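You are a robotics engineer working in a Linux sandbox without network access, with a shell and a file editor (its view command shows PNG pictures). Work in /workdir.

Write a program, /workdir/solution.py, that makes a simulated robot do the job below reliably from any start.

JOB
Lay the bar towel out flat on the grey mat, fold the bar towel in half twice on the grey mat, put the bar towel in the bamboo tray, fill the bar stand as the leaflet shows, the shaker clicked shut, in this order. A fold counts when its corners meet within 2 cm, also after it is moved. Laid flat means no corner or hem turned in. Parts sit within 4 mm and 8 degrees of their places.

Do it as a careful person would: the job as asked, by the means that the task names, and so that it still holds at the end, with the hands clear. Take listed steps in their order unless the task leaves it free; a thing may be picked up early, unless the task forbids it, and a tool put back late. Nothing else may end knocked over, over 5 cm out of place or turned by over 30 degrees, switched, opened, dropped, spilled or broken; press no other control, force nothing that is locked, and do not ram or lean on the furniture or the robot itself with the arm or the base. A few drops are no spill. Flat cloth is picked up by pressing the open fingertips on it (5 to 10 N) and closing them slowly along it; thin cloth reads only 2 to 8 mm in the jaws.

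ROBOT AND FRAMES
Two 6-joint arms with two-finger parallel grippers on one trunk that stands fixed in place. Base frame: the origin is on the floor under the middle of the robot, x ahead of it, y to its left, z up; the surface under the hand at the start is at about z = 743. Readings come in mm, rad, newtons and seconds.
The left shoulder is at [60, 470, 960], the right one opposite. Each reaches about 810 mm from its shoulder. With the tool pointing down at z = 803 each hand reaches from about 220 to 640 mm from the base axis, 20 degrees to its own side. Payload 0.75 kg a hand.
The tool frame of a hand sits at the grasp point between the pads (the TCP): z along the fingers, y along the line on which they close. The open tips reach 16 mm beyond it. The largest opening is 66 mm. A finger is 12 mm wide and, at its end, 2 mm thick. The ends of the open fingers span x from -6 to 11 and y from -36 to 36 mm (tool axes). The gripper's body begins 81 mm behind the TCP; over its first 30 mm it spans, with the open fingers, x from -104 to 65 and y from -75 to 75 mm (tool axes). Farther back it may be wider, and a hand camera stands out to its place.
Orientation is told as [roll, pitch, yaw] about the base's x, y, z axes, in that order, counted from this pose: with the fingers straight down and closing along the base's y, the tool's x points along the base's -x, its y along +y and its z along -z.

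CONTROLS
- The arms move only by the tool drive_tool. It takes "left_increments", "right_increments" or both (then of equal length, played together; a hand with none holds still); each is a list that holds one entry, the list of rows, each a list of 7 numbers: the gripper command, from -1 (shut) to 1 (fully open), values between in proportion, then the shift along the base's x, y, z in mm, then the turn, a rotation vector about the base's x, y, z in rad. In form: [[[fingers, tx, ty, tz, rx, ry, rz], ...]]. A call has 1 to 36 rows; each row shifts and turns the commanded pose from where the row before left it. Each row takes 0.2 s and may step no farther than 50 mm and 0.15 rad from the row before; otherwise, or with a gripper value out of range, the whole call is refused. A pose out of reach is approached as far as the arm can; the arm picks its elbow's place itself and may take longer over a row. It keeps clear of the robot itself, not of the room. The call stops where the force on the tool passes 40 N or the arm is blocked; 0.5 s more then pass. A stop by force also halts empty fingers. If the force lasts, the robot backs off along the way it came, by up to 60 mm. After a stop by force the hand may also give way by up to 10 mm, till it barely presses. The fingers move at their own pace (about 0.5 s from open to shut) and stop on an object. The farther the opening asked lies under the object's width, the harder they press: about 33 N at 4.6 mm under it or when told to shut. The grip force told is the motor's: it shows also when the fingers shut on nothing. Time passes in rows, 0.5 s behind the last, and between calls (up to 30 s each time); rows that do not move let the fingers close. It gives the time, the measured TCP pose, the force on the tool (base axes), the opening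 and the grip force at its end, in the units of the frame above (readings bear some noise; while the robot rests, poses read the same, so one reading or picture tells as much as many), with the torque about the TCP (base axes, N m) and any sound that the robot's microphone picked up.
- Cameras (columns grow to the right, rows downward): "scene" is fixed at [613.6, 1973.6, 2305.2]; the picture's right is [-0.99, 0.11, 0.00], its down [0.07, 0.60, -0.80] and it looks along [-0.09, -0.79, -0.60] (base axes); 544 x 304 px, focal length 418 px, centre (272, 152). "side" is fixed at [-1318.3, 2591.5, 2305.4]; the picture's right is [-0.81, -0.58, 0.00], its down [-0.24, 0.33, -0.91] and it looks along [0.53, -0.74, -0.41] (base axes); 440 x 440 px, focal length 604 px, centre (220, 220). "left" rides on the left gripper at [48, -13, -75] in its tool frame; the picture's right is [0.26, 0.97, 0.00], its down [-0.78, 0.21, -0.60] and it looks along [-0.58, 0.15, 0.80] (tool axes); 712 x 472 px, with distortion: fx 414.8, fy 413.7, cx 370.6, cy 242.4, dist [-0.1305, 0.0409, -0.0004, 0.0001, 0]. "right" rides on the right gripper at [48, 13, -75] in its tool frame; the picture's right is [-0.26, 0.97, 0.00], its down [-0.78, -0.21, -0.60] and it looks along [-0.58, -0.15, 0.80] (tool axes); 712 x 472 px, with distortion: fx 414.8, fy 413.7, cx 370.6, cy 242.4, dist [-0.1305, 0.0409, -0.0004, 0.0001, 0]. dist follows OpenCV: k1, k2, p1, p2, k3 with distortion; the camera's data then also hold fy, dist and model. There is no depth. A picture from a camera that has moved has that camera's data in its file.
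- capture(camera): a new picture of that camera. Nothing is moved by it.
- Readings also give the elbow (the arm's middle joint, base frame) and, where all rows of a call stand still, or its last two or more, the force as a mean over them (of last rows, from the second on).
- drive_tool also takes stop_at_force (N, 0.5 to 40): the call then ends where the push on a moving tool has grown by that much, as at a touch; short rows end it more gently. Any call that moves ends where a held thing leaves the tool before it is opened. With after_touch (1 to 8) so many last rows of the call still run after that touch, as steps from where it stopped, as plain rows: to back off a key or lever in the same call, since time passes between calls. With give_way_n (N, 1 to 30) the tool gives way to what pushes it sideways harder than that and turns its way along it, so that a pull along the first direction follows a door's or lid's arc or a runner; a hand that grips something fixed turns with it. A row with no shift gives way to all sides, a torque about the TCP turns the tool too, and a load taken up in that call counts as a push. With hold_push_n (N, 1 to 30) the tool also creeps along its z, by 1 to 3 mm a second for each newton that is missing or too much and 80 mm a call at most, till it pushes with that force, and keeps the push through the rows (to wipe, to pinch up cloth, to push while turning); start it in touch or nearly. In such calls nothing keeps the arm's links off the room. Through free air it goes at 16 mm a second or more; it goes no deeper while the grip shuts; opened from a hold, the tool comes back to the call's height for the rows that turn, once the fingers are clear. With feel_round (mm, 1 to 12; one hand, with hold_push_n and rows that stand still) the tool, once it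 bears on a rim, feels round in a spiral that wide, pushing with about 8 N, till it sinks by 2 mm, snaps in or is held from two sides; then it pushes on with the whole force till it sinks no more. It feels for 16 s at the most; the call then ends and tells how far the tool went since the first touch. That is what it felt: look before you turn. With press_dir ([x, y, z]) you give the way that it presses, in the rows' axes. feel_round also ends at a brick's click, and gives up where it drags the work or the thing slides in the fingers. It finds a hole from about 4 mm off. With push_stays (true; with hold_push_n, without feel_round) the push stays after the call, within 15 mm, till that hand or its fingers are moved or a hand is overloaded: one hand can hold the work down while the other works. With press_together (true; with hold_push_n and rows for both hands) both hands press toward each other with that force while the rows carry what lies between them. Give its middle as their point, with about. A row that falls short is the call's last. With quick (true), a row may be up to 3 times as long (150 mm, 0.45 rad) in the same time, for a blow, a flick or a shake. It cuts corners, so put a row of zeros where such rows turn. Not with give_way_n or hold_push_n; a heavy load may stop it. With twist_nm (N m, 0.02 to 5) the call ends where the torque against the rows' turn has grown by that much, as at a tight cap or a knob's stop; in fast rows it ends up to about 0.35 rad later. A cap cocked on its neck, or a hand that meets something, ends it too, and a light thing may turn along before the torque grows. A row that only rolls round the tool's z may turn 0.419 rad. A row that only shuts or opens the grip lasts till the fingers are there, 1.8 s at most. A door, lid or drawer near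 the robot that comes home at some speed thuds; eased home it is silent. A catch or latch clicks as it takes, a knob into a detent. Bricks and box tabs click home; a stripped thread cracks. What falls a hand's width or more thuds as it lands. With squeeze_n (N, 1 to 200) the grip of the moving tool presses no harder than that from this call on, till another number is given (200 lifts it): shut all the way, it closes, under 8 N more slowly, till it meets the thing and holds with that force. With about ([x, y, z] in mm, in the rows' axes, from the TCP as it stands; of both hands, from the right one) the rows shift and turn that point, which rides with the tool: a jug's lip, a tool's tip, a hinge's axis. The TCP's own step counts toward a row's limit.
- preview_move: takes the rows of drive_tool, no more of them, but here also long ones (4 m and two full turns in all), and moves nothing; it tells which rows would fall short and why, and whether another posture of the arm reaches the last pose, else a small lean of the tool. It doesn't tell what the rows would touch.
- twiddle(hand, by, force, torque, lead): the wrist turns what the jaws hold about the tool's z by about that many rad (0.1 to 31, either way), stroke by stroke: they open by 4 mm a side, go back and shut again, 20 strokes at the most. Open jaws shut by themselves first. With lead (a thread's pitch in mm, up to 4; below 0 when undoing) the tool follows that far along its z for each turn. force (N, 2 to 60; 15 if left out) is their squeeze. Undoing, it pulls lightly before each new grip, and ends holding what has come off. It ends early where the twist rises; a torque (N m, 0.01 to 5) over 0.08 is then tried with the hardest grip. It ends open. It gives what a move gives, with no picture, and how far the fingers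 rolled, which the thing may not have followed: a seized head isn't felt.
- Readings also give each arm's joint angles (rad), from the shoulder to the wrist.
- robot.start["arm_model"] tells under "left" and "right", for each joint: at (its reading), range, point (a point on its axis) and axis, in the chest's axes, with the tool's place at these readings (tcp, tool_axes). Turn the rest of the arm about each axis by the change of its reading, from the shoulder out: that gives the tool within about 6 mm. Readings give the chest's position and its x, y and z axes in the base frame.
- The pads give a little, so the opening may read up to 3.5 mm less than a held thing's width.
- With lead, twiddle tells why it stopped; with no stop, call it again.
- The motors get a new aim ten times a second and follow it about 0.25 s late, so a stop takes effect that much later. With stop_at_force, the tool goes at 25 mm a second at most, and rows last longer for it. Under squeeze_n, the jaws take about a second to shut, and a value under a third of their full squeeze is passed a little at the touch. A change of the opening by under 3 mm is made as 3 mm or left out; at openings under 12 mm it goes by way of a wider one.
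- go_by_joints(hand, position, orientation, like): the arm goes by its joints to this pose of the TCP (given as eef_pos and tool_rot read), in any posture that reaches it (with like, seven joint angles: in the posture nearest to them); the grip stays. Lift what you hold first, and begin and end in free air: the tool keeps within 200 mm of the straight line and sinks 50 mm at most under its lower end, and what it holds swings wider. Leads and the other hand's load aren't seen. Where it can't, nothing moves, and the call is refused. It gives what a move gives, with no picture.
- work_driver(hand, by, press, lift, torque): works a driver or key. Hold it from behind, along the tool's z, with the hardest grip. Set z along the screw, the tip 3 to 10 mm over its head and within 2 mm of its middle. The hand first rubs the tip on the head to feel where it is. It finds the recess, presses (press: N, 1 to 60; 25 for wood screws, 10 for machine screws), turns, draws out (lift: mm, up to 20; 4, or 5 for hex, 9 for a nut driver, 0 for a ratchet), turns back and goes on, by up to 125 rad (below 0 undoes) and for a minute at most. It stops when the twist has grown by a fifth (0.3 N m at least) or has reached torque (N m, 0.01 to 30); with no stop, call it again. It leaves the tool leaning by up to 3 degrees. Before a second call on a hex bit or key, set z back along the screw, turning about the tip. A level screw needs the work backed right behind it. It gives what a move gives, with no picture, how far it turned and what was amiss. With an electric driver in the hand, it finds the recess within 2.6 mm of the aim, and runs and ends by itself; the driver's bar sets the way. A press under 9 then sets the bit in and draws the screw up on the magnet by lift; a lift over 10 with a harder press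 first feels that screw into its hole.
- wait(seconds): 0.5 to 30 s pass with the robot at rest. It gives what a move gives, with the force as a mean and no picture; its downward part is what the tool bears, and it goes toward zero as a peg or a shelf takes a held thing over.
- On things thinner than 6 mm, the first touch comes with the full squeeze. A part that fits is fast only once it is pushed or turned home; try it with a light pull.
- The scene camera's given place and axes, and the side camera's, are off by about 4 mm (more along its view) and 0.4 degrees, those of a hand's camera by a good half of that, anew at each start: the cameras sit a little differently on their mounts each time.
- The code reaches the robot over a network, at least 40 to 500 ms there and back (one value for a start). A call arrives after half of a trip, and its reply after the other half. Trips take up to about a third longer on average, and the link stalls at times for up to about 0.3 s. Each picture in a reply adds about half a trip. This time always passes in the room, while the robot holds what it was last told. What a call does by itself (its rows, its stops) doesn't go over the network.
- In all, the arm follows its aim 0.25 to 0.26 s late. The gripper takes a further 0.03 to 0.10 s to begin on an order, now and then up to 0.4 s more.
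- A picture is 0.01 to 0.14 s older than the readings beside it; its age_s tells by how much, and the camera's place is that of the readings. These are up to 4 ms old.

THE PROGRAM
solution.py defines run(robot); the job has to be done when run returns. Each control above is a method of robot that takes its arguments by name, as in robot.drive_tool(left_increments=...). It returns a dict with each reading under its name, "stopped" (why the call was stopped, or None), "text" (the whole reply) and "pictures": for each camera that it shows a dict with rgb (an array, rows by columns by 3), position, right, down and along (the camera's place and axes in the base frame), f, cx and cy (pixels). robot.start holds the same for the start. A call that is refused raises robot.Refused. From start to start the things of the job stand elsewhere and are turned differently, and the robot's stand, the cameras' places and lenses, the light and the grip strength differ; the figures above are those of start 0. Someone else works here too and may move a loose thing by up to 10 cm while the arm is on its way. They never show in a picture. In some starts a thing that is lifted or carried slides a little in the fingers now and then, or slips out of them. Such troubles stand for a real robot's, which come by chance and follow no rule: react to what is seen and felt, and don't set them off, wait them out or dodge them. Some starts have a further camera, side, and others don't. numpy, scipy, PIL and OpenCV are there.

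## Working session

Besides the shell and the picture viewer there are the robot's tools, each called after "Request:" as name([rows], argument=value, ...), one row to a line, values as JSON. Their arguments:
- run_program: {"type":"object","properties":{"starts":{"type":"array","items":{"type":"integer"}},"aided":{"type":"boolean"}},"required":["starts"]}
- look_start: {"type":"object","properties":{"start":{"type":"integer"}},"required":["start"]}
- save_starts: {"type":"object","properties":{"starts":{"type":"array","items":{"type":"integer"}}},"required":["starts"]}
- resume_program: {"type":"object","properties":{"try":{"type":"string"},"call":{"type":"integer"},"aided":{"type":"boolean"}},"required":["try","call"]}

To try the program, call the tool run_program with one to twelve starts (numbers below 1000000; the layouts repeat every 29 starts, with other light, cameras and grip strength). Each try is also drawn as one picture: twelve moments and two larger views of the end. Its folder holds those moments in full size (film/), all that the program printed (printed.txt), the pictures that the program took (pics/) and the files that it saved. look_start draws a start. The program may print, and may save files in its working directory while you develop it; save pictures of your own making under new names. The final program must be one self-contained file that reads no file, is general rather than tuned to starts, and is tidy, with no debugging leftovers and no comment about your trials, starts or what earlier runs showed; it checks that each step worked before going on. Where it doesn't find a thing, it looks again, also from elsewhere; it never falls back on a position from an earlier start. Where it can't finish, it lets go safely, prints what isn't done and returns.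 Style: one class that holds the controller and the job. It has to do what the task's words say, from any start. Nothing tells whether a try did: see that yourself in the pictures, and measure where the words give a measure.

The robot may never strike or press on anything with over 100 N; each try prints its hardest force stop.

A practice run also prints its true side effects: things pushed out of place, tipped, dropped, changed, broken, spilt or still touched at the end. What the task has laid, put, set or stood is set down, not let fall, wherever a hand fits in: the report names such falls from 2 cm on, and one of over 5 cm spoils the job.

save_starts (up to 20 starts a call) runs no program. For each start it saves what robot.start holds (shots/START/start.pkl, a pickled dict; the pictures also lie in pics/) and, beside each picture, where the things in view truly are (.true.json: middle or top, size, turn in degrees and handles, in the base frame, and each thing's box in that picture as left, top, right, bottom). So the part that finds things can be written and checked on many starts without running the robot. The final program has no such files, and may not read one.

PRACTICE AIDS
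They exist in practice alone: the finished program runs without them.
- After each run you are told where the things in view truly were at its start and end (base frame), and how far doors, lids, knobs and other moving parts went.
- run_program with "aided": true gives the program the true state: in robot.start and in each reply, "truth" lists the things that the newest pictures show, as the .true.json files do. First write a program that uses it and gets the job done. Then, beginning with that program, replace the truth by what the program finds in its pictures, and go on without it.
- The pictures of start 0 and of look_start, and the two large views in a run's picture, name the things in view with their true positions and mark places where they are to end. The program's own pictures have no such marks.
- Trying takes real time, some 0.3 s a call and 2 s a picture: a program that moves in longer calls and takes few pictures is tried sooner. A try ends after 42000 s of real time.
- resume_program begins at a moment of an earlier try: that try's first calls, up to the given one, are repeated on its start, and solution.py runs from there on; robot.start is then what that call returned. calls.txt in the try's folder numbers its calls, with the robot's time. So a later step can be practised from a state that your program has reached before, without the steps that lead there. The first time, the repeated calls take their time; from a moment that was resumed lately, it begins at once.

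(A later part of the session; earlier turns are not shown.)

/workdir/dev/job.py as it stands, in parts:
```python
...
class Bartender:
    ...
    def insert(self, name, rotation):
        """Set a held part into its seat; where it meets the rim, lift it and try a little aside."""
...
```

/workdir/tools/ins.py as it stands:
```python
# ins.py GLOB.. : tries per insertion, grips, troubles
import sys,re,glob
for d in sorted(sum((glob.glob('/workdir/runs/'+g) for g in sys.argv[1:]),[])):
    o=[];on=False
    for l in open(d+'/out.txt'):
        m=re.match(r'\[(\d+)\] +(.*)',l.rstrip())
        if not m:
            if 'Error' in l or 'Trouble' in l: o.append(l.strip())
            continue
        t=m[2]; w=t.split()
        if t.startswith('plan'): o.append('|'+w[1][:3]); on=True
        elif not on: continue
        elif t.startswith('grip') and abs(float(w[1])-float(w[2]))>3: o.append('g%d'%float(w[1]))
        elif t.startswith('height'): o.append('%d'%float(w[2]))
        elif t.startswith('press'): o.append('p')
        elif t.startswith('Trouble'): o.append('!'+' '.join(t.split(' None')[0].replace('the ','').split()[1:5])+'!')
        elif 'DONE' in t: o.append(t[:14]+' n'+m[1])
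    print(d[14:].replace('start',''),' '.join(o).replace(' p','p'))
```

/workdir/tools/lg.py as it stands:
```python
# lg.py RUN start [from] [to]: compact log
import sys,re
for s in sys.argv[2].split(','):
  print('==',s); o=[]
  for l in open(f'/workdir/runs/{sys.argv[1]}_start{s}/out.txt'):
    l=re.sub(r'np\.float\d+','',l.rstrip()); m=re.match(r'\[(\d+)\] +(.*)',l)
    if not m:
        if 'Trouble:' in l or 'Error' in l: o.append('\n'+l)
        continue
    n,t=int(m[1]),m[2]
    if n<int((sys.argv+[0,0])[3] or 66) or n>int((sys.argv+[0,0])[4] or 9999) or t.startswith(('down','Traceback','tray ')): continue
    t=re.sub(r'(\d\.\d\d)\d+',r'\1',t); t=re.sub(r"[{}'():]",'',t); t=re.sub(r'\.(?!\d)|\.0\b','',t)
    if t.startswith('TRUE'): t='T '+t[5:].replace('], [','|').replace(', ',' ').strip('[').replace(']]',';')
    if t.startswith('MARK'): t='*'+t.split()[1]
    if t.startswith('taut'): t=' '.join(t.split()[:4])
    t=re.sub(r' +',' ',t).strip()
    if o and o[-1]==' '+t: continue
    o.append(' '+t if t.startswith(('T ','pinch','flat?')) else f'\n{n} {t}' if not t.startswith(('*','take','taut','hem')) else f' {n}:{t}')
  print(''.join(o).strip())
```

```bash
cd /workdir; python3 tools/ov.py 097; python3 tools/ins.py '097_*' | cut -c1-260; tail -32 runs/097_start131/out.txt | cut -c1-220
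```

```text
126 72:A30 t387 W1 L 131:FLAT(0.95) 157:d371[2,4] 162:d364[1,3] 169:d8[-1,5] 188:d13[-2,9] DONE
    BAR DONE
127 72:A30 t389 W1 L 122:FLAT(0.98) 150:d373[1,3] 155:d367[1,4] 162:d13[-2,6] 181:d18[-6,12] DONE
    BAR DONE
128 72:A30 t285 83!end in an open corner! 96:A30 t396 t399 t377 t299 131!end in an open corner! 144:A30 t402 W-1 L 194:FLAT(1.0) 220:d375[0,3] 225:d362[0,3] 232:d30[-1,2] 251:d27[-3,2] DONE
    BAR DONE
129 72:A30 t375 W-1 98!flap does not lie open! 111:A30 t371 122!end in an open corner! 135:A46 t396 W1 163!flap does not lie open! 176:A30 t412 t405 t415 t388 W1 L L L 311:FLAT(1.0) 338:d375[0,8] 343:d364[-1,10] 350:d29[-9,-6] 369:d25[-7,4] DONE
    594!place None [264.2 229.1 811.5]! BAR DONE
130 70:A30 t319 83!end in an open corner! 96:A30 t355 t366 114!end in an open corner! 127:A30 t431 W1 165!is not in left hand! 197!not where it should be! 212!hand cannot get at towel! 217!hold of a long hem! 235:A30 t417 t409 t414 W1 L 299:FLAT(0.99) 325:d375[1,6] 330:d367[1,9] 337:d16[0,6] 356:d17[-3,0] DONE
    BAR DONE
131 72:A30 t391 t391 t397 t355 104!end in an open corner! L L 212!is not in right hand! 231:A30 t381 t298 250!end in an open corner! 263:A30 t372 t403 t408 t400 W1 L 333:FLAT(0.99) 359:d370[1,3] 364:d367[1,6] 371:d11[-5,8] 390:d16[-4,4] DONE
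    600!found None [538.7 313.2 939.3]! 619!None [ 378.3 165.6 1086.8]! 634!be None [176.7 115.4 933.3]! 649!be None [178.5 120.6 935.1]! 668!None [ 380. 165.8 1086.9]! 683!be None [176.9 108.4 934.7]! 698!be None [175.4 115.9 934.5]! 713!be None [175.5 118.5 934.6]! 728!be None [177.8 112.4 934.5]! 743!be None [177.9 127.2 934.4]! 758!be None [174.7 118.4 935.1]! 777!None [ 380.2 164.7 1087.5]!
132 72:A30 t376 W1 L 140:FLAT(1.0) 166:d373[1,3] 171:d367[1,3] 178:d14[-3,6] 197:d7[-1,4] DONE
    BAR DONE
133 72:A30 t375 t363 t390 W1 L 134:FLAT(1.0) 160:d376[1,4] 165:d364[1,4] 172:d14[-2,8] 191:d13[-4,8] DONE
    214!in row 6 (left hand)! BAR DONE
134 72:A30 t411 W1 L L L L L L 298:A46 t412 W-1 L 346:FLAT(0.98) 373:d370[2,4] 378:d359[2,4] 385:d8[-1,8] 404:d10[-2,4] DONE
    BAR DONE
135 72:A30 t403 W1 L 122:FLAT(0.99) 149:d374[1,4] 154:d367[1,5] 161:d16[-1,7] 189:d19[-6,14] 189!of folded towel falls short! 199:A46 t325 210!end in an open corner! 223:A30 t342 t321 242!end in an open corner! 255:A30 t343 t340 273!end in an open corner! 286:A46 t391 t402 t405 t383 320!end in an open corner! 333:A30 t403 t422 t431 t423 367!end in an open corner! 380:A30 t432 t407 t423 t407 415!end in an open corner! 428:A30 t401 t284 448!end in an open corner! 461:A30 t413 t392 t403 t377 494!end in an open corner! 507:A30 t412 t387 t396 t376 541!end in an open corner! 554:A30 t382 t395 t396 t375 589!end in an open corner! 597!towel does not lie flat! 607:A30 t425 t395 t412 t381 641!end in an open corner! 654:A30 t391 t409 t399 t376 688!end in an open corner! 701:A30 t381 t355 t395 t370 733!end in an open corner! 746:A30 t399 t402 t408 t388 W-1 L L L 889:FLAT(1.0) 916:d376[0,4] 921:d367[-3,3] 928:d14[-1,8] 947:d17[-3,14] 947!of folded towel falls short! TOWEL FAILED
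    1007!dome None [425.9 254.7 792.5]! BAR DONE
145 72:A30 t402 W1 L 122:FLAT(0.99) 149:d378[0,4] 154:d369[0,4] 161:d21[-4,8] 180:d10[-2,6] DONE
    BAR DONE
146 72:A30 t394 W1 L 122:FLAT(0.97) 150:d374[0,2] 155:d364[0,4] 162:d15[1,4] 181:d20[-7,13] DONE
    BAR DONE
097_126 |tin 2 |dom 4p |cap 0p |jig -3 |bot 1 |mud 1 BAR DONE n428
097_127 |tin 1 |dom 2p |cap 1pp |jig 21 1 |bot 0 |mud 1 BAR DONE n440
097_128 |tin 1 |dom 2p |cap 1p |jig 0 |bot 0 |mud 2 BAR DONE n502
097_129 |tin 1 |dom 3p |cap 1p |jig 22 22 22 22 22 23 !jigger did not go! |jig 0 |bot 0 |mud 1 BAR DONE n734
097_130 |tin 2 |dom 4p |cap 1pp |jig 1 |bot 22 1 |mud 0 BAR DONE n610
097_131 |tin 0 |dom 1p |cap 1p |jig 0 |bot 1 !muddler cannot be found! !muddler cannot be found! |mud !muddler is not where! |mud !muddler is not where! !muddler cannot be found! |mud !muddler is not where! |mud !muddler is not where! |mud !muddler is not wher
097_132 |tin 1 |dom 2p |cap 1p |jig g30 0 |bot 0 |mud 1 BAR DONE n437
097_133 |tin !tin slipped or was! |tin 2 |dom 3p |cap 1p |jig 2 |bot 2 |mud 2 BAR DONE n454
097_134 |tin 1 |dom 3pp |cap 1p |jig 0 |bot 1 |mud 0 BAR DONE n642
097_135 |tin 2 |dom g13 !fingers missed dome! |dom 2pp |cap 0p |jig 1 |bot 0 |mud 0 BAR DONE n1216
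097_145 |tin 1 |dom 3pp |cap 1p |jig 3 |bot 1 |mud 1 BAR DONE n421
097_146 |tin 2 |dom 2p |cap 1p |jig -1 |bot 1 |mud 1 BAR DONE n425
[724] bar {'stand': 91, 'muddler': 55}
[724] plan muddler 33.81 [  0.   0. 280.]
[726] stand [-1.8  0.3  0.1  0.2] 767.99 0.59
[728] check muddler [ 2.   5.3 -0. ] 0.16 [-241.6  -66.    50.5] 91
[728] Trouble: the muddler is not where it should be None [177.8 112.4 934.5]
[739] bar {'stand': 88, 'muddler': 53}
[739] plan muddler 33.84 [  0.   0. 280.]
[741] stand [-2.2  0.2 -0.2  0.2] 768.39 0.61
[743] check muddler [ 2.3 -6.2  0. ] 0.14 [-241.2  -60.3   50.5] 91
[743] Trouble: the muddler is not where it should be None [177.9 127.2 934.4]
[754] bar {'stand': 88, 'muddler': 56}
[754] plan muddler 33.7 [  0.   0. 280.]
[756] stand [-1.8  0.9 -0.1  0.1] 768.45 0.57
[758] check muddler [4.2 0.3 0. ] 0.15 [-240.3  -63.6   50.5] 91
[758] Trouble: the muddler is not where it should be None [174.7 118.4 935.1]
[769] bar {'stand': 76, 'muddler': 23}
[777] bar {'stand': 73, 'muddler': 36}
[777] Trouble: the muddler cannot be found None [ 380.2  164.7 1087.5]
[779] Traceback (most recent call last):
  File "/workdir/dev/ex.py", line 5, in run
    try: main(b)
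         ~~~~^^^
  File "solution.py", line 9, in main
    b.mark('bar'); b.fill_stand(); b.say('BAR DONE'); b.clear_hands()
                   ~~~~~~~~~~~~^^
  File "/workdir/dev/job.py", line 1934, in fill_stand
    raise reason
  File "/workdir/dev/job.py", line 1927, in fill_stand
    raise Trouble(f"the {' and the '.join(missing)} cannot be found")
job.Trouble: the muddler cannot be found

[779] MARK end t 1585.5
```

```bash
cd /workdir; grep -n "bar {" runs/097_start131/out.txt | head -8 | cut -c1-200; python3 tools/lg.py 097 131 95 235 | cut -c1-200; cat dev/rig.py
```

```text
1:[62] bar {'stand': 90, 'tin': 76, 'dome': 84, 'cap': 80, 'jigger': 74, 'bottle': 94, 'muddler': 82}
118:[399] bar {'stand': 92, 'tin': 83, 'dome': 93, 'cap': 84, 'jigger': 79, 'bottle': 89, 'muddler': 25}
119:[407] bar {'stand': 82, 'tin': 74, 'dome': 91, 'cap': 79, 'jigger': 72, 'bottle': 84, 'muddler': 22}
273:[611] bar {'stand': 86, 'muddler': 48}
274:[619] bar {'stand': 78, 'muddler': 31}
276:[630] bar {'stand': 84, 'muddler': 59}
281:[645] bar {'stand': 90, 'muddler': 54}
286:[660] bar {'stand': 88, 'muddler': 49}
== 131
97 end len 397.91 score -0.08 40 T -31 7 1|74 73 4|21 -151 1|-38 -315 131; 0.36 878
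104 end len 355.59 score 0.82 95 T 72 -31 12|-41 47 2|-101 -148 2|-39 -288 137; 0.59 880
104 Trouble the trailing towel does not end in an open corner
112 RECT [213 308] 36 T 72 -32 12|-41 47 2|-101 -148 2|36 -303 32; 0.63 775 flat? [86, 51, -1, -31] 68 120:hem -1 left 16 pinch left 1.9 128:hem -1 right 16 pinch right 3.1 137:taut 306.46 340 False 1
143 RECT [258 310] 65 T 147 140 1|-125 170 1|-95 -19 2|116 -157 8; 0.77 761 flat? [80, 47, 90, 83] 89 151:hem 1 left 16 pinch left 0 pinch left 1.7 169:hem 1 right 16 pinch right 2.1 178:taut 319.45 3
184 RECT [264 328] 13 T -142 149 1|129 185 9|136 -146 15|-131 -144 8; 0.87 762 flat? [81, 16, 84, 83] 36 192:hem 1 left 16 pinch left 1.7 200:hem 1 right 16 pinch right 1.7 210:taut 323.33 340 False
212 Trouble the towel is not in the right hand
226 RECT [169 242] 95 T -47 25 11|-31 214 21|7 -86 22|7 -53 1; 0.36 790
231 any corner -0.19 30 [-25.7 222.7 1 ]
job.Trouble: the muddler cannot be found
import os
os.environ['OMP_NUM_THREADS']='1'; os.environ['OPENBLAS_NUM_THREADS']='1'
import sys,pickle,time,traceback,re,glob
from job import *
cv2.setNumThreads(1)
np.set_printoptions(precision=1,suppress=True,linewidth=220)
def mine(b,p): return (np.array(p,float)-b.truth['grey mat']['top'])@turn(-b.mat_yaw*UP)+b.mat
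class Tap:
    def __init__(s,robot,rig): s._r=robot; s._g=rig; s.start=robot.start; s.Refused=robot.Refused
    def __getattr__(s,n):
        def f(**k):
            t=time.time(); o=getattr(s._r,n)(**k); g=s._g; g.n+=1
            if n!='capture': pickle.dump((g.n,n,k,{a:b for a,b in o.items() if a not in('truth','pictures','text')}),open('calls.pkl','ab'))
            if o.get('truth'): g.truth.update({x['name']:x for x in o['truth']})
            if n!='capture' and 'time' in o:
                hs=[h for h in HANDS if h+'_increments' in k]
                snd=[l for l in o['text'].split('\n') if re.search('sound|heard|click|thud|short|felt|feel',l)]
                print(g.n,n,{a:b for a,b in k.items() if 'incr' not in a},'t',o['time'],'real',round(time.time()-t),*[(h[0],len(k[h+'_increments'][0]),o[h+'_eef_pos'],o[h+'_contact_force'],o[h+'_finger_gap']) for h in hs],o['stopped'] or '',snd or '',file=g.calls,flush=True)
            return o
        return f
class Rig(Bartender):
    def __init__(s,robot,state=None):
        s.n=0; s.truth={x['name']:x for x in robot.start.get('truth',[])}
        s.out=open('out.txt','w'); s.calls=open('moves.txt','w'); os.makedirs('v',exist_ok=True)
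        s.start_no=int(re.search(r'start(\d+)',os.getcwd()).group(1))
        if state:
            s.__dict__.update(pickle.load(open(state,'rb'))); s.robot=Tap(robot,s); s.now=robot.start if 'left_eef_pos' in robot.start else s.now
        else: super().__init__(Tap(robot,s))
        pickle.dump((s.n,'start',{},{a:b for a,b in s.now.items() if a not in('truth','pictures','text')}),open('calls.pkl','wb'))
    def say(s,*a): print(f'[{s.n}]',*[np.round(x,2) if isinstance(x,float) else x for x in a],file=s.out,flush=True)
    def state(s): return {k:v for k,v in s.__dict__.items() if k not in('robot','out','calls')}
    def mark(s,name):
        pickle.dump(s.state(),open(f'state_{s.n}_{name}.pkl','wb')); s.say('MARK',name,'t',s.now.get('time'))
    def look(s,hand):
        v=super().look(hand); w={k:x for k,x in v.items() if k!='rgb'}; w['png']=cv2.imencode('.jpg',v['rgb'][...,::-1],[1,97,cv2.IMWRITE_JPEG_SAMPLING_FACTOR,cv2.IMWRITE_JPEG_SAMPLING_FACTOR_444])[1]; w['truth']=dict(s.truth)
        pickle.dump(w,open(f'v/{s.n:04d}_{hand}.pkl','wb')); v['n']=s.n; return v
    def corners(s): return mine(s,s.truth['bar towel']['own_corners'])
    def tw(s):
        t=s.truth.get('bar towel')
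        if t: s.say('   TRUE',np.round(s.corners()-s.mat).astype(int).tolist(),t['lies_open'],t['top_z'],{k:v for k,v in t.items() if k not in('name','centre','corners','own_corners','lies_open','top_z','box')} or '')
def loadv(f):
    v=pickle.load(open(f,'rb')); v['rgb']=cv2.imdecode(v['png'],1)[...,::-1].copy(); v['file']=f; v['n']=int(os.path.basename(f)[:4]); return v
class Off(Bartender):
    def __init__(s,f):
        if os.path.isdir(f): f=sorted(glob.glob(f+'/state_*.pkl'),key=os.path.getmtime)[-1]
        s.__dict__.update(pickle.load(open(f,'rb')))
    def say(s,*a): print(*a)
    def tw(s): pass
    def mark(s,n): pass
def _tr(s,name): return [t for n,t in s.truth.items() if n.endswith(name)][0]
def _foot(s,name):
    t=_tr(s,name); return mine(s,t['centre'])-PROFILES[name][-1,0]/2*UP
def _off(s,name,foot):
    try: return foot-_foot(s,name)
    except Exception: return ''
for c in (Rig,Off): c.tr=_tr; c.foot=_foot; c.off=_off
def calls(d):
    f=open(d+'/calls.pkl','rb'); o=[]
    while True:
        try: o.append(pickle.load(f))
        except EOFError: return o
Off.corners=Rig.corners
```

View /workdir/runs/097_start131/film.png

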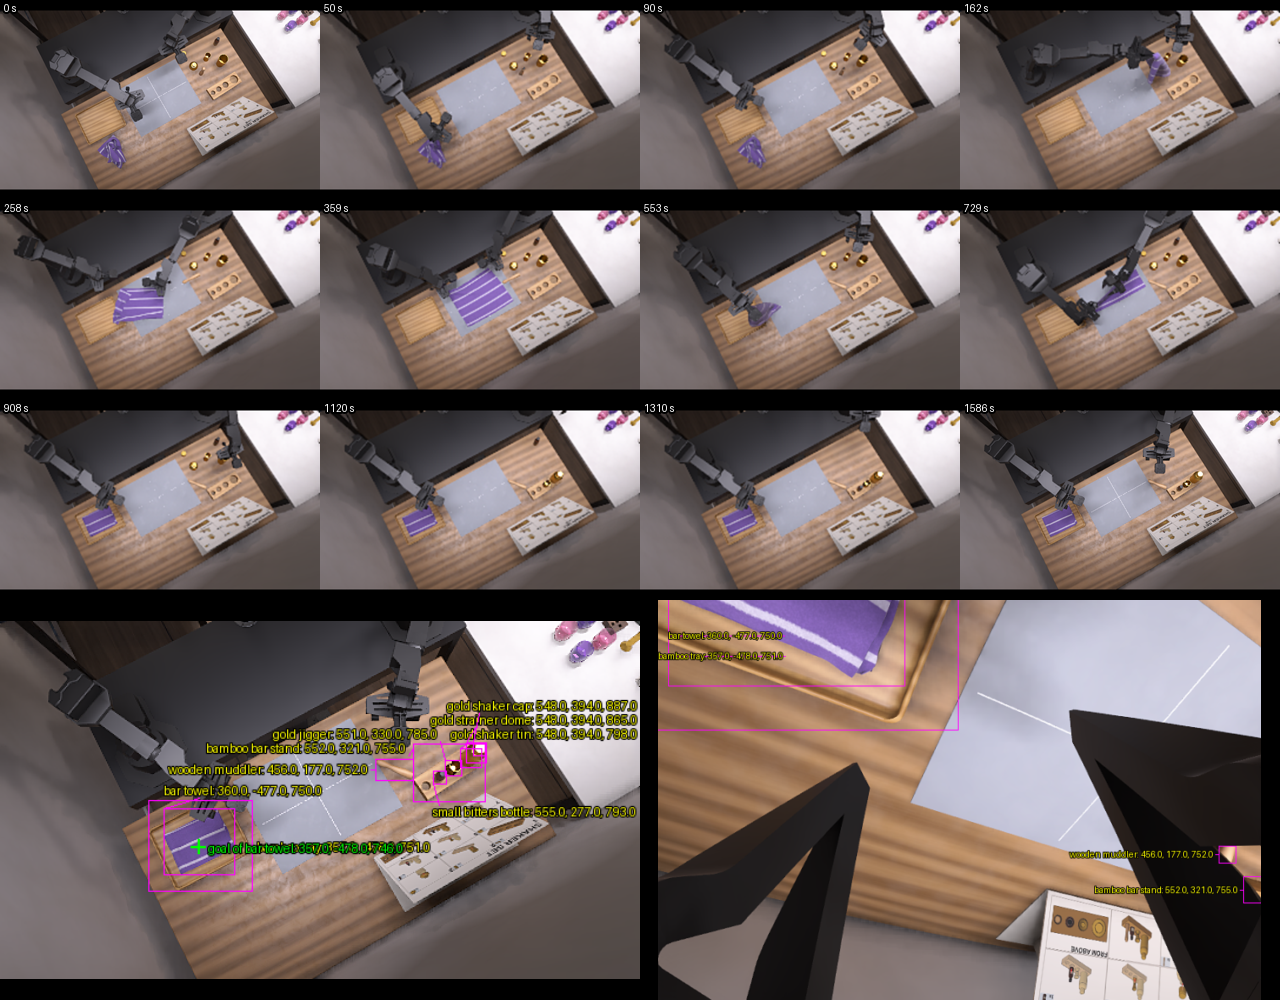

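```bash
cd /workdir && cat > /tmp/q.py <<'E'
import sys; sys.path.insert(0,'/workdir/dev')
from rig import *
last=None
for f in sorted(glob.glob('runs/097_start131/v/*.pkl')):
    v=pickle.load(open(f,'rb')); t=v['truth'].get('wooden muddler')
    if t and t['centre']!=last: print(f[-16:],t['centre']); last=t['centre']
E
python3 /tmp/q.py; awk '$1>=208 && $1<=236' runs/097_start131/moves.txt | cut -c1-230; cat tools/pp.py
```

```text
/v/0002_left.pkl [407.0, 236.0, 802.0]
/v/0090_left.pkl [404.0, 162.0, 754.0]
/v/0243_left.pkl [456.0, 177.0, 752.0]
208 drive_tool {} t 397.4 real 7 ('r', 2, [527.9, -214.5, 788.0], [-1.2, -0.9, -2.0], 1.7)  
209 drive_tool {} t 400.4 real 16 ('l', 11, [450.2, 69.3, 1073.9], [-4.7, 3.8, -2.7], 1.7) ('r', 11, [457.5, -221.7, 1074.7], [-1.0, -0.8, -2.5], 1.7)  
210 drive_tool {'stop_at_force': 18} t 402.3 real 5 ('l', 1, [445.3, 85.7, 1088.7], [-2.6, -3.0, -1.8], 1.7) ('r', 1, [455.8, -236.7, 1075.9], [5.5, 9.0, 2.4], 1.7)  
211 drive_tool {} t 405.2 real 8 ('l', 32, [589.8, 99.0, 1072.6], [-7.0, 5.3, -4.5], 1.7) ('r', 32, [592.7, -249.6, 1065.1], [4.8, 0.9, 2.7], 0.0) stopped in row 7 (right hand): the held thing left the tool; the commanded pose is 
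212 drive_tool {} t 406.2 real 3 ('l', 1, [589.7, 99.0, 1072.5], [-4.9, 4.1, -2.8], 1.7) ('r', 1, [592.7, -249.6, 1065.1], [3.7, 2.5, 2.3], 0.0)  
213 drive_tool {} t 407.6 real 4 ('r', 2, [592.6, -249.5, 1065.1], [-0.8, -0.5, -0.8], 19.9)  
214 drive_tool {} t 409.3 real 4 ('r', 5, [591.0, -250.3, 1123.7], [-3.3, -1.5, -1.2], 44.5)  ['right hand out of reach, approached as far as the arm can: row 4 (row 4: the arm is stretched; short by 3.0 mm and 0.0 rad)']
215 drive_tool {} t 412.6 real 9 ('r', 13, [343.7, -339.3, 1006.5], [3.4, 1.0, 1.5], 65.5)  
216 drive_tool {} t 414.1 real 4 ('l', 3, [542.6, 100.8, 1141.1], [7.8, -5.4, 5.2], 1.7)  
217 drive_tool {} t 416.6 real 7 ('l', 9, [381.0, -125.2, 1207.3], [-3.8, 7.1, -3.6], 1.7)  
218 drive_tool {} t 420.4 real 11 ('l', 15, [384.1, 33.3, 878.3], [0.7, -1.7, 1.2], 1.7)  
219 drive_tool {} t 422.4 real 6 ('l', 6, [381.7, 100.9, 843.1], [3.7, -6.0, -1.3], 1.7)  
220 drive_tool {} t 423.6 real 4 ('l', 2, [383.0, 101.5, 794.4], [-0.2, -0.1, 1.4], 1.7)  
221 drive_tool {} t 425.2 real 3 ('l', 2, [383.5, 102.1, 792.3], [2.0, -1.5, 2.3], 19.7)  
222 drive_tool {} t 427.0 real 2 ('l', 5, [378.5, 106.8, 837.7], [0.0, 0.2, -2.1], 65.7)  
223 drive_tool {} t 429.4 real 2 ('l', 8, [335.0, 319.9, 1011.4], [3.9, -2.3, 0.6], 65.7)  
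224 drive_tool {} t 431.8 real 1 ('l', 8, [326.2, 242.7, 1116.5], [-3.0, 3.1, -3.6], 65.7) ('r', 8, [333.1, -407.1, 1113.1], [-0.1, 0.0, -2.2], 65.5)  
227 drive_tool {} t 434.7 real 1 ('r', 5, [313.6, -309.7, 1076.3], [0.0, 0.4, 1.6], 65.5)  
229 drive_tool {} t 437.0 real 1 ('r', 5, [310.4, -132.4, 1075.9], [-2.6, -4.2, -3.2], 65.5)  
231 drive_tool {} t 440.3 real 2 ('l', 10, [335.9, 319.5, 1011.0], [3.0, -1.2, 1.0], 65.7)  
232 drive_tool {} t 445.7 real 3 ('r', 23, [377.2, 118.4, 830.4], [-3.2, -7.3, 0.7], 65.5)  
233 drive_tool {} t 447.1 real 1 ('r', 3, [374.7, 117.4, 767.4], [-2.8, -7.6, 0.9], 65.5)  
234 drive_tool {} t 448.2 real 1 ('r', 1, [373.2, 115.8, 756.5], [0.8, 2.1, 1.8], 65.5)  
235 drive_tool {'hold_push_n': 5.5, 'press_dir': [0, 0, -1]} t 452.6 real 11 ('r', 17, [374.3, 115.8, 753.2], [-2.0, -2.4, 4.8], 1.5)  
236 drive_tool {} t 453.8 real 4 ('r', 2, [370.8, 109.7, 753.1], [4.1, 6.5, -3.0], 1.5)  
# pp.py cols width run_startS:n[,n..] ...
import sys; sys.path[:0]=['/workdir/dev','/workdir/tools']
from rig import *; from mont import mont
ims=[];L=[]
for a in sys.argv[3:]:
    r,ns=a.split(':'); r=r.replace('_','_start')
    for n in ns.split(','):
        for f in glob.glob(f'/workdir/runs/{r}/v/{int(n):04d}*'):
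            ims.append(loadv(f)['rgb'][::-1,::-1,::-1].copy()); L.append(f.split('start')[1][:-4])
mont(ims,'/workdir/view/a.jpg',int(sys.argv[1]),int(sys.argv[2]),L)
```

```bash
cd /workdir && cat src/10_arm.py
```

```text
class Bartender:
    """Controls the two arms and does the job."""

    def __init__(self, robot):
        self.robot = robot
        self.now = robot.start
        self.arm = {hand: self.read_arm(robot.start, hand) for hand in HANDS}
        self.error = {hand: np.zeros(len(ARM_ERROR)) for hand in HANDS}
        self.slack = {hand: np.zeros(6) for hand in HANDS}
        self.opening = {hand: FULL_OPENING for hand in HANDS}
        self.mount = {hand: self.read_mount(robot.start, hand) for hand in HANDS}
        self.finger_shadow = {}
        self.mat = None
        self.mat_yaw = 0.0
        self.dice = np.random.default_rng(0)
        self.inset = {}
        self.margins = {}
        self.last_grip = None
        self.folded = False
        self.parts = {}
        self.tray = None
        self.stand = None
        self.seated = []
        self.held = None
        self.clicks = 0
        #INIT

    # ------------------------------------------------------------------ kinematics

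    @staticmethod
    def read_arm(start, hand):
        model = start["arm_model"][hand]
        chest = np.array(start["chest position"])
        return {"at": np.array(model["at"])[JOINTS], "range": np.array(model["range"])[JOINTS],
                "points": np.array(model["point"])[JOINTS] + chest, "axes": unit(np.array(model["axis"])[JOINTS]),
                "tcp": np.array(model["tcp"]) + chest,
                "tool": Rotation.from_matrix(np.array(model["tool_axes"]).T).as_matrix()}

    @staticmethod
    def read_pose(reply, hand):
        rotation = Rotation.from_euler("xyz", reply[hand + "_tool_rot"]).as_matrix() @ FINGERS_DOWN
        return np.array(reply[hand + "_eef_pos"], float), rotation

    def read_mount(self, start, hand):
        picture = start["pictures"][hand]
        position, rotation = self.read_pose(start, hand)
        axes = Rotation.from_matrix(np.c_[picture["right"], picture["down"], picture["along"]]).as_matrix()
        return rotation.T @ (picture["position"] - position), rotation.T @ axes

    def chain(self, hand, joints):
        """The arm as its motors tell it: TCP, tool rotation, and a point and the axis of each joint."""
        arm = self.arm[hand]
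        steps = turn(arm["axes"] * (joints - arm["at"])[:, None])
        rotation, shift = np.eye(3), np.zeros(3)
        points, axes = np.empty((6, 3)), np.empty((6, 3))
        for i, step in enumerate(steps):
            points[i] = rotation @ arm["points"][i] + shift
            axes[i] = rotation @ arm["axes"][i]
            rotation = rotation @ step
            shift = points[i] - rotation @ arm["points"][i]
        return rotation @ arm["tcp"] + shift, rotation @ arm["tool"], points, axes

    def weight_torque(self, hand, joints):
        _, rotation, points, axes = self.chain(hand, joints)
        centres = np.array([points[1:3].mean(0), points[[2, 4]].mean(0), points[4] + rotation @ [10, 0, 80]])
        borne = np.array([0.8, 0.7, 0.8]) * (np.arange(6)[:, None] <= [1, 2, 5])
        lever = borne @ centres - borne.sum(1)[:, None] * points
        return 9.81e-3 * (lever[:, 0] * axes[:, 1] - lever[:, 1] * axes[:, 0])

    def invert(self, hand, pose, joints):
        """Refine joint angles at which the chain nearly takes a pose."""
        for _ in range(2):
            position, rotation, points, axes = self.chain(hand, joints)
            miss = np.r_[(pose[0] - position) / 300, turn_vector(pose[1] @ rotation.T)]
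            jacobian = np.c_[np.cross(axes, position - points) / 300, axes]
            joints = joints + np.linalg.solve(jacobian @ jacobian.T + 2e-3 * np.eye(6), jacobian @ miss)
        return joints

    def joints(self, hand):
        return self.invert(hand, self.read_pose(self.now, hand), np.array(self.now[hand + "_joint angles"])[JOINTS])

    def true_pose(self, hand, joints, error=None, torque=None):
        error = self.error[hand] if error is None else error
        torque = self.weight_torque(hand, joints) if torque is None else torque
        position, rotation, _, _ = self.chain(hand, joints + error[:6] + error[6:12] * torque)
        return position + error[12:], rotation

    def pose(self, hand):
        return self.true_pose(hand, self.joints(hand))

    def tip(self, hand):
        position, rotation = self.pose(hand)
        return position + rotation @ TIP

    def shoulder(self, hand):
        return self.arm[hand]["points"][1]

    def outward(self, hand, point):
        """Heading from a hand's shoulder to a point."""
        return bearing(np.asarray(point)[:2] - self.shoulder(hand)[:2])

    def posture(self, hand, pose, near=None):
        """Closed-form joint angles with the elbow up, and the forearm rolled least or nearest to given angles."""
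        arm = self.arm[hand]
        shoulder, elbow, wrist = arm["points"][[1, 2, 4]]
        upper, lower = norm(elbow - shoulder), norm(wrist - elbow)

        def arm_angles(span):
            length = norm(span)
            lift = np.arccos((upper ** 2 + length ** 2 - lower ** 2) / (2 * upper * length))
            bend = np.arccos((length ** 2 - upper ** 2 - lower ** 2) / (2 * upper * lower))
            return np.array([arm["axes"][0, 2] * bearing(span), np.arccos(span[2] / length) - lift, bend])

        span = pose[0] - norm(arm["tcp"] - wrist) * pose[1][:, 2] - shoulder
        if not 130 < norm(span) < upper + lower - (7 if near is None else 2):
            return None
        joints = np.r_[arm["at"][:3] + arm_angles(span) - arm_angles(wrist - shoulder), 0, 0, 0]
        _, rotation, _, axes = self.chain(hand, joints)
        frame = np.c_[axes[3], axes[4], np.cross(axes[3], axes[4])]
        m = frame.T @ pose[1] @ rotation.T @ frame
        roll, pitch, spin = np.arctan2(m[1, 0], -m[2, 0]), np.arccos(min(m[0, 0], 1)), np.arctan2(m[0, 1], m[0, 2])
        if abs(wrap(roll - (0 if near is None else near[3]))) > np.pi / 2:
            roll, pitch, spin = wrap(roll + np.pi), -pitch, wrap(spin + np.pi)
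        joints[3:] = roll, pitch, spin * np.sign(axes[3] @ axes[5])
        return joints

    def reach(self, hand, pose, near=None):
        """Joint readings at which the hand truly takes a pose, or None if it cannot with ease."""
        error = self.error[hand]
        joints = self.posture(hand, (pose[0] - error[12:], pose[1]), near)
        low, high = (self.arm[hand]["range"] + [0.1, -0.1]).T
        if joints is None or (joints < low).any() or (joints > high).any():
            return None
        exact = self.invert(hand, (pose[0] - error[12:], pose[1]), joints)
        return exact - error[:6] - error[6:12] * self.weight_torque(hand, exact)

    def in_reach(self, hand, pose, rises):
        """Whether a hand can take a pose at several heights, without a flip of its wrist between them."""
        postures = [self.reach(hand, raised(pose, rise)) for rise in rises]
        return all(joints is not None for joints in postures) and np.ptp(postures, axis=0).max() < 1

    def aloft(self, hand, point, rotation=None, spare=8.0):
        """A pose at a point in the air, tipped outward no more than it takes to get there with some reach to spare."""
        point = np.asarray(point, float)
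        outward = self.outward(hand, point)
        for tilt in np.arange(0.0, 1.3, 0.05):
            tipped = turn(tilt * compass(outward - np.pi / 2)) @ (attitude(outward) if rotation is None else rotation)
            if self.reach(hand, (point + spare * unit(point - self.shoulder(hand)), tipped)) is not None:
                break
        return point, tipped

    # ------------------------------------------------------------------ motion

    def gap(self, hand):
        return self.now[hand + "_finger_gap"]

    def force(self, hand):
        return np.array(self.now.get(hand + "_mean force", self.now[hand + "_contact_force"]))

    def drive(self, steps, openings=None, **options):
        """Send rows of (shift, turn) for one or both hands. Tells why they were stopped, if they were."""
        rows, before = {}, {hand: self.joints(hand) for hand in steps}
        for hand, step in steps.items():
            wanted = np.broadcast_to((openings or {}).get(hand, self.opening[hand]), len(step))
            rows[hand] = np.c_[np.clip(wanted / FULL_OPENING * 2 - 1, -1, 1), step]
            self.opening[hand] = float(wanted[-1])
        for first in range(0, max(map(len, rows.values())), 36):
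            batch = {hand + "_increments": [row[first:first + 36].tolist()] for hand, row in rows.items()}
            self.now = self.robot.drive_tool(**batch, **options)
            self.clicks += any(sound in str(self.now.get("heard")) for sound in ("snap", "click"))
            if self.now["stopped"]:
                break
        for hand, joints in before.items():
            moved = self.joints(hand) - joints
            self.slack[hand] = np.where(np.abs(moved) > 0.008, np.sign(moved), self.slack[hand])
        return self.now["stopped"]

    def aim_of(self, hand, joints, slack):
        """The commanded pose that holds the joints there, against their friction and the arm's weight."""
        torque = self.weight_torque(hand, joints)
        return self.chain(hand, joints + slack * (JOINT_PLAY + LOAD_PLAY * np.abs(torque)) - JOINT_GIVE * torque)[:2]

    def follow(self, tracks, openings=None, **options):
        """Lead the joints through equally long lists of angles, taking up their play on the way."""
        steps, slack = {}, dict(self.slack)
        for hand, track in tracks.items():
            last = self.joints(hand)
            aims = [self.aim_of(hand, last, slack[hand])]
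            for joints in track:
                slack[hand] = np.clip(slack[hand] + (joints - last) * 4 / JOINT_PLAY, -1, 1)
                aims.append(self.aim_of(hand, joints, slack[hand]))
                last = joints
            steps[hand] = increments(aims)
        sizes = [np.maximum(norm(step[:, :3]) / 49, norm(step[:, 3:]) / 0.147) for step in steps.values()]
        pieces = np.max(sizes, axis=0).astype(int) + 1
        stopped = self.drive({hand: np.repeat(step / pieces[:, None], pieces, axis=0) for hand, step in steps.items()},
                             {hand: np.repeat(row, pieces) for hand, row in (openings or {}).items()}, **options)
        self.slack = slack
        return stopped

    def glide(self, paths, step=35.0, **options):
        """Move hands in straight lines through equally long lists of poses, by about step each row."""
        last = {hand: self.pose(hand) for hand in paths}
        tracks = {hand: [self.joints(hand)] for hand in paths}
        for poses in zip(*paths.values()):
            legs = {hand: (pose[0] - last[hand][0], turn_vector(pose[1] @ last[hand][1].T))
                    for hand, pose in zip(paths, poses)}
            count = int(max(max(norm(shift) / step, norm(spin) / max(0.13, step / 330)) for shift, spin in legs.values())) + 1
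            for hand, (shift, spin) in legs.items():
                for part in np.arange(1, count + 1) / count:
                    pose = last[hand][0] + part * shift, turn(part * spin) @ last[hand][1]
                    joints = self.reach(hand, pose, tracks[hand][-1])
                    if joints is None and part < 1:
                        nearer = pose[0] + 12 * unit(self.shoulder(hand) - pose[0])
                        joints = self.reach(hand, (nearer, pose[1]), tracks[hand][-1])
                    if joints is None:
                        raise Trouble(f"the {hand} hand cannot reach {np.round(pose[0])}")
                    tracks[hand].append(joints)
            last = dict(zip(paths, poses))
        return self.follow({hand: track[1:] for hand, track in tracks.items()}, **options)

    def swing(self, goals):
        """Move hands through free air by evenly turning their joints, and again if a straight wrist held them up."""
        ends = {hand: self.reach(hand, pose) for hand, pose in goals.items()}
        for hand, end in ends.items():
            if end is None:
                raise Trouble(f"the {hand} hand cannot reach {np.round(goals[hand][0])}")
        for _ in range(3):
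            rows = max(max(np.abs(end - self.joints(hand)).max() / 0.14, norm(goals[hand][0] - self.pose(hand)[0]) / 40)
                       for hand, end in ends.items())
            tracks = {hand: np.linspace(self.joints(hand), end, int(rows) + 2)[1:] for hand, end in ends.items()}
            if self.follow(tracks) or "out of reach" not in self.now["text"]:
                return

    def settle(self, goals, within=1.5, tries=3):
        """Correct what the soft joints left undone."""
        for _ in range(tries):
            off = {hand: [pose] for hand, pose in goals.items() if norm(self.pose(hand)[0] - pose[0]) > within}
            if not off:
                return
            self.glide(off)

    def shift(self, hands, offset, **options):
        poses = {hand: self.pose(hand) for hand in hands}
        return self.glide({hand: [(pose[0] + offset, pose[1])] for hand, pose in poses.items()}, **options)

    def set_fingers(self, hands, opening, rows):
        for _ in range(2):
            ramps = {hand: np.linspace(self.gap(hand), opening, rows + 1)[1:] for hand in hands}
            if not self.drive({hand: np.zeros((rows, 6)) for hand in hands}, ramps):
                return

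    def pause(self, seconds):
        self.now = self.robot.wait(seconds=seconds)
```

```bash
cd /workdir && awk '$1>=72 && $1<=92' runs/097_start131/moves.txt | cut -c1-200; ls runs/097_start131/v | sed -n 25,45p; ls runs/097_start131/film; python3 tools/pp.py 2 640 097_131:83,90
```

```text
72 drive_tool {} t 121.0 real 2 ('l', 10, [336.1, 320.5, 1010.2], [4.5, -2.1, 1.4], 65.9)  
73 drive_tool {} t 123.8 real 2 ('r', 10, [528.6, -548.6, 826.4], [0.3, 0.0, 1.6], 65.9)  
74 drive_tool {} t 125.0 real 1 ('r', 2, [525.1, -545.8, 768.1], [2.3, 0.7, 1.2], 65.9)  
75 drive_tool {} t 126.0 real 2 ('r', 1, [525.0, -544.8, 759.3], [0.2, -0.5, 2.6], 65.9)  
76 drive_tool {'hold_push_n': 5.5, 'press_dir': [0, 0, -1]} t 135.2 real 31 ('r', 17, [527.0, -544.5, 758.6], [1.7, -0.3, 8.8], 2.9)  
77 drive_tool {} t 136.4 real 5 ('r', 2, [519.5, -543.5, 772.3], [3.6, -0.5, -3.0], 2.9)  
78 drive_tool {} t 139.1 real 11 ('r', 9, [516.0, -546.1, 1129.8], [-0.7, 1.5, -3.5], 2.9)  
79 drive_tool {} t 143.7 real 14 ('r', 18, [372.6, 129.5, 1204.4], [-2.1, -3.6, -1.1], 2.9)  
80 drive_tool {} t 148.2 real 14 ('r', 18, [389.5, -205.6, 871.1], [3.9, 4.2, -1.4], 2.9)  
81 drive_tool {} t 150.2 real 7 ('r', 6, [382.6, -339.2, 841.5], [4.2, 3.5, -1.6], 2.9)  
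82 drive_tool {} t 152.8 real 7 ('l', 9, [311.2, 87.8, 1085.3], [-4.3, 5.6, -4.3], 65.9)  
84 drive_tool {} t 155.8 real 7 ('l', 8, [337.0, 316.5, 1010.2], [4.0, -2.4, 1.5], 65.9)  
85 drive_tool {} t 158.6 real 9 ('r', 10, [382.3, -348.0, 1128.5], [0.6, 0.0, -2.8], 2.9)  
86 drive_tool {} t 162.3 real 12 ('r', 15, [371.6, 129.9, 1204.5], [-3.9, -7.0, -3.0], 2.9)  
87 drive_tool {} t 166.9 real 18 ('r', 18, [389.3, -205.5, 874.2], [3.8, 3.6, -1.1], 2.9)  
88 drive_tool {} t 169.5 real 9 ('r', 9, [382.8, -372.2, 871.1], [3.4, 2.1, -1.0], 2.9)  
89 drive_tool {} t 172.4 real 8 ('l', 10, [308.4, 58.7, 1085.5], [-5.7, 9.1, -3.9], 65.9)  
91 drive_tool {} t 175.7 real 9 ('l', 10, [336.3, 318.9, 1008.7], [4.8, -1.5, 1.3], 65.9)  
92 drive_tool {} t 178.0 real 7 ('r', 7, [383.0, -377.6, 1128.5], [0.6, 0.5, -3.1], 2.9)  
0051_right.pkl
0053_right.pkl
0056_left.pkl
0058_left.pkl
0060_left.pkl
0062_left.pkl
0064_right.pkl
0066_left.pkl
0067_right.pkl
0069_right.pkl
0071_right.pkl
0083_left.pkl
0090_left.pkl
0097_left.pkl
0104_left.pkl
0111_left.pkl
0112_right.pkl
0114_left.pkl
0116_right.pkl
0118_left.pkl
0120_right.pkl
00_0s.png
01_50s.png
02_90s.png
03_162s.png
04_258s.png
05_359s.png
06_553s.png
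07_729s.png
08_908s.png
09_1120s.png
10_1310s.png
11_1586s.png
```

View /workdir/view/a.jpg

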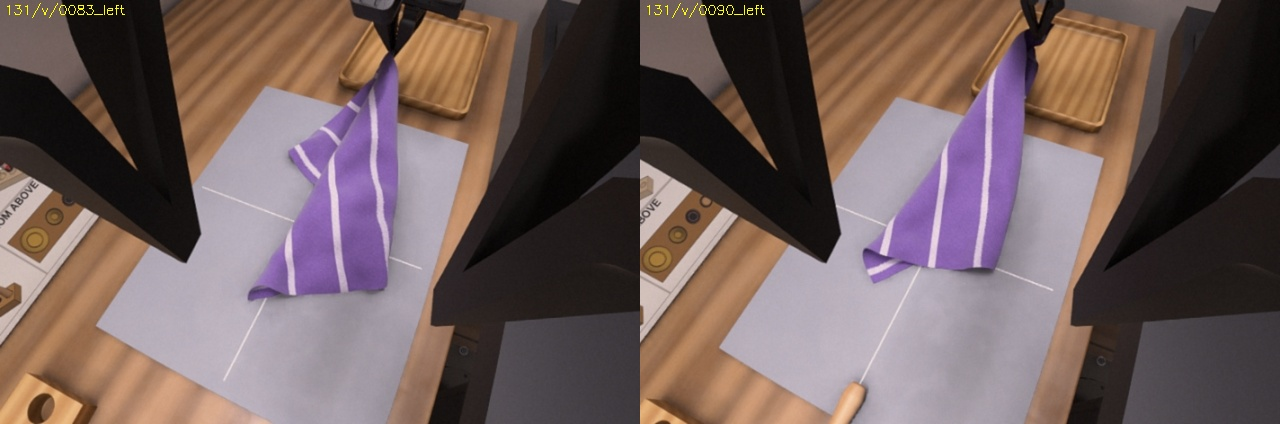

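```bash
cd /workdir; cat tools/flop.py; python3 tools/flop.py '097_*'; python3 tools/flop.py '092_*'; python3 tools/lg.py 097 128 194 235 | cut -c1-250
```

```text
import sys,re,glob,numpy as np
o=[]
for d in sorted(sum((glob.glob('/workdir/runs/'+g) for g in sys.argv[1:]),[])):
    L=open(d+'/out.txt').read().split('\n')
    def T(i):
        l=next(x for x in L[i:] if 'TRUE' in x); return np.array(eval(l[l.index('[['):l.index(']]')+2]))
    for i,l in enumerate(L):
        if re.match(r'\[\d+\] held \d',l): a,b,g=map(float,l.split()[2:5]); t=T(i); k=np.argsort(t[:,1]); r=k[:2]; r=r[np.argsort(~np.isin(r,far))]; lf=k[2:]; d0=t[r[0]]-t[r[1]]
        if 'MARK flat' in l: far=np.argsort(-tt[:,0])[:2]; sc=eval(L[i-1].split('?')[1].rsplit(' ',1)[0])
        if 'TRUE' in l: tt=T(i)
        if 'left end' in l: t1=T(i)
        if 'flipped' in l: t2=T(i)
        if 'MARK f2' in l:
            t=T(i); m=t[lf].mean(0)*[1,1,0]
            o.append((np.hypot(a,b),'%-8s a%3d b%3d sc%3d%3d d0%3d%3d z%3d%3d fl%3d%3d | L3%4d%4d%3d L4%4d%4d%3d'%(d[15:].replace('start',''),a,b,sc[3],sc[1],*d0[:2],*t1[r,2],*t2[r,2],*(t[r]-m).ravel())))
for x in sorted(o): print(x[1])
97_129   a 52 b 39 sc 80 87 d0  5 -5 z 79 72 fl 55 52 | L3  14  14 11 L4  18   5 10
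97_133   a 53 b 39 sc 79 84 d0  7 -1 z 70 64 fl 24 51 | L3  11   7  2 L4   9   0  5
97_128   a 53 b 40 sc 78 84 d0 10  6 z 74 72 fl 54 72 | L3  14  13  1 L4  12  10 15
97_145   a 56 b 37 sc 82 82 d0  2 -4 z 69 64 fl 40 32 | L3   3  18  1 L4   4   7  3
97_135   a 57 b 37 sc 78 82 d0  4 -3 z 74 62 fl 39 37 | L3   3   9 12 L4   6  -3 17
97_127   a 57 b 38 sc 81 61 d0  3  0 z 64 63 fl 20 25 | L3   1  12  4 L4   2   6  5
97_126   a 57 b 39 sc 81 45 d0 -1  0 z 60 57 fl 33 34 | L3   0   8  2 L4   1   4  4
97_135   a 57 b 39 sc 84 82 d0 -1 -1 z 64 60 fl 37 26 | L3   2  14  1 L4   2   6  4
97_130   a 55 b 42 sc 83 87 d0  3 -2 z 65 62 fl 37 36 | L3   2  13  8 L4   4   6  7
97_132   a 57 b 41 sc 81 79 d0  3  3 z 70 62 fl 25 26 | L3   8  10  1 L4   9   6  3
97_146   a 60 b 37 sc 81 58 d0  2  0 z 64 57 fl 24 51 | L3  -1  15  2 L4  -2  10  9
97_134   a 60 b 37 sc 84 70 d0  7 -3 z 77 68 fl 26 28 | L3   5   3  2 L4   2  -4  5
97_131   a 54 b 45 sc 42 73 d0  6  5 z 57 41 fl 28 48 | L3   3  -5 15 L4   7  -5 20
92_121   a 53 b 40 sc 82 83 d0 -1  0 z 69 62 fl 32 28 | L3   8   7  5 L4  13   2  5
92_116   a 55 b 38 sc 79 85 d0  1 -1 z 70 67 fl 22 33 | L3   1   7  3 L4   1   4  5
92_119   a 54 b 41 sc 85 82 d0  0  0 z 65 63 fl 24 24 | L3   7   8  1 L4   9   4  2
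92_105   a 58 b 37 sc 78 84 d0  2  2 z 62 56 fl 21 31 | L3   3   5  4 L4   4   3  5
92_124   a 58 b 38 sc 72 23 d0 22 -1 z 84 63 fl 25 40 | L3   0   6  4 L4  -7  -7 29
92_117   a 59 b 36 sc 82 83 d0  3  3 z 62 59 fl 32 33 | L3   0   8  2 L4   0   5  4
92_123   a 57 b 40 sc 85 64 d0 -1 -1 z 70 65 fl 42 35 | L3  -2  14  1 L4   1   6  5
92_120   a 58 b 38 sc 82 52 d0  5 -3 z 72 67 fl 60 69 | L3   7  15  1 L4   5  10  4
92_118   a 57 b 40 sc 86 84 d0  4  6 z 67 64 fl 37 48 | L3   7  -4  2 L4   7  -5  4
92_106   a 58 b 42 sc 84 80 d0  1 -2 z 68 65 fl 28 30 | L3   3  19  6 L4   4  14 11
92_125   a 57 b 43 sc 80 84 d0  2 -1 z 60 58 fl 24 41 | L3   6   8  1 L4   7   2  4
92_122   a 55 b 46 sc 84 76 d0  0  1 z 61 58 fl 58 51 | L3   1   8  9 L4   4   2  7
== 128
flat? [31, 84, 81, 78] 6 194:*flat
194 margins -1 15.3, 1 23.3 [-1.68, 0] pinch left 2.7, right 2.7 202:*f1 T 9 170 1|-7 152 5|12 -208 1|10 -205 3; 0.5 762
209 beside 1.9 [-7.5 26.5 0.5] T 10 167 1|-7 150 5|2 -210 1|1 -206 8; 0.32 863
212 slid [ 5.7 -8.6 -69.9] T 10 167 1|-7 150 5|2 -210 1|0 -206 5; 0.33 865
220 RECT [137 273] 9 T 6 159 1|-8 143 4|4 -216 10|14 -210 10; 0.49 780
220 short [0, 3]
220 held 53.83 40.68 2.3 T 6 159 1|-8 143 4|4 -216 10|14 -210 10; 0.49 780
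225 RECT [137 136] 4 T 18 -5 1|3 -21 4|18 -367 72|28 -363 74; 0.47 836
225 short [0, 3]
225 left end [-29.2 -46.8 1 ] 0.03 T 18 -5 1|3 -21 4|18 -367 72|28 -363 74; 0.47 836
226 flipped [ 1.3 1.9 25.3] 2.3 T 18 -5 1|3 -21 4|5 -34 72|15 -13 54; 0.26 815 229:*f2
232 RECT [140 179] 10 T 18 -5 1|3 -21 2|23 -3 15|25 0 1; 0.28 759
232 short [-1, 2]
```

```bash
cd /workdir && python3 tools/lg.py 097 129 300 352 | cut -c1-200; ls runs/097_start128/v | awk '$1>"0183" && $1<"0233"' | tr '\n' ' '; ls runs/097_start129/v | awk '$1>"0300" && $1<"0352"' | tr '\n' ' '; python3 tools/pp.py 2 640 097_128:188,224 097_129:305,342
```

```text
== 129
300:*laid
303 RECT [272 373] 7 T -157 173 1|117 156 1|102 -215 1|-173 -195 0; 1 751 flat? [81, 87, 80, 80] 6 311:*flat
311 margins 1 15.3, -1 23.3 [-1.54, -0.71] pinch left 2.3, right 2.3 320:*f1 T -17 170 1|-29 156 2|-23 -207 6|-23 -205 4; 0.49 762
327 beside 1.9 [-7.5 26.8 -2.8] T -18 167 1|-31 153 2|-27 -210 4|-26 -206 2; 0.31 863
330 slid [ 4.8 -7.7 -69.3] T -18 167 1|-31 153 2|-27 -209 3|-26 -206 2; 0.31 864
338 RECT [133 276] 6 T -19 162 1|-31 148 2|-16 -213 17|-21 -208 12; 0.5 779
338 short [0, 8]
338 held 52.11 39.2 2.3 T -19 162 1|-31 148 2|-16 -213 17|-21 -208 12; 0.5 779
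343 RECT [133 135] 3 T -9 -4 1|-21 -18 2|-3 -368 79|-6 -363 72; 0.47 840
343 short [-1, 10]
343 left end [-54.9 -47.6 1 ] 0.02 T -9 -4 1|-21 -18 2|-3 -368 79|-6 -363 72; 0.47 840
344 flipped [ 1 3.1 22.4] 2.3 T -9 -4 1|-21 -18 2|-8 -15 55|-12 -24 52; 0.25 801 347:*f2
350 RECT [140 180] 12 T -9 -4 1|-21 -19 2|-1 3 11|3 -6 10; 0.27 765
350 short [-9, -6]
0185_left.pkl 0186_right.pkl 0188_left.pkl 0190_right.pkl 0192_left.pkl 0194_right.pkl 0203_right.pkl 0209_right.pkl 0212_right.pkl 0219_left.pkl 0221_right.pkl 0224_left.pkl 0227_right.pkl 0231_left.pkl 0232_right.pkl 0302_left.pkl 0303_right.pkl 0305_left.pkl 0307_right.pkl 0309_left.pkl 0311_right.pkl 0321_right.pkl 0327_right.pkl 0330_right.pkl 0337_left.pkl 0339_right.pkl 0342_left.pkl 0345_right.pkl 0349_left.pkl 0350_right.pkl 
```

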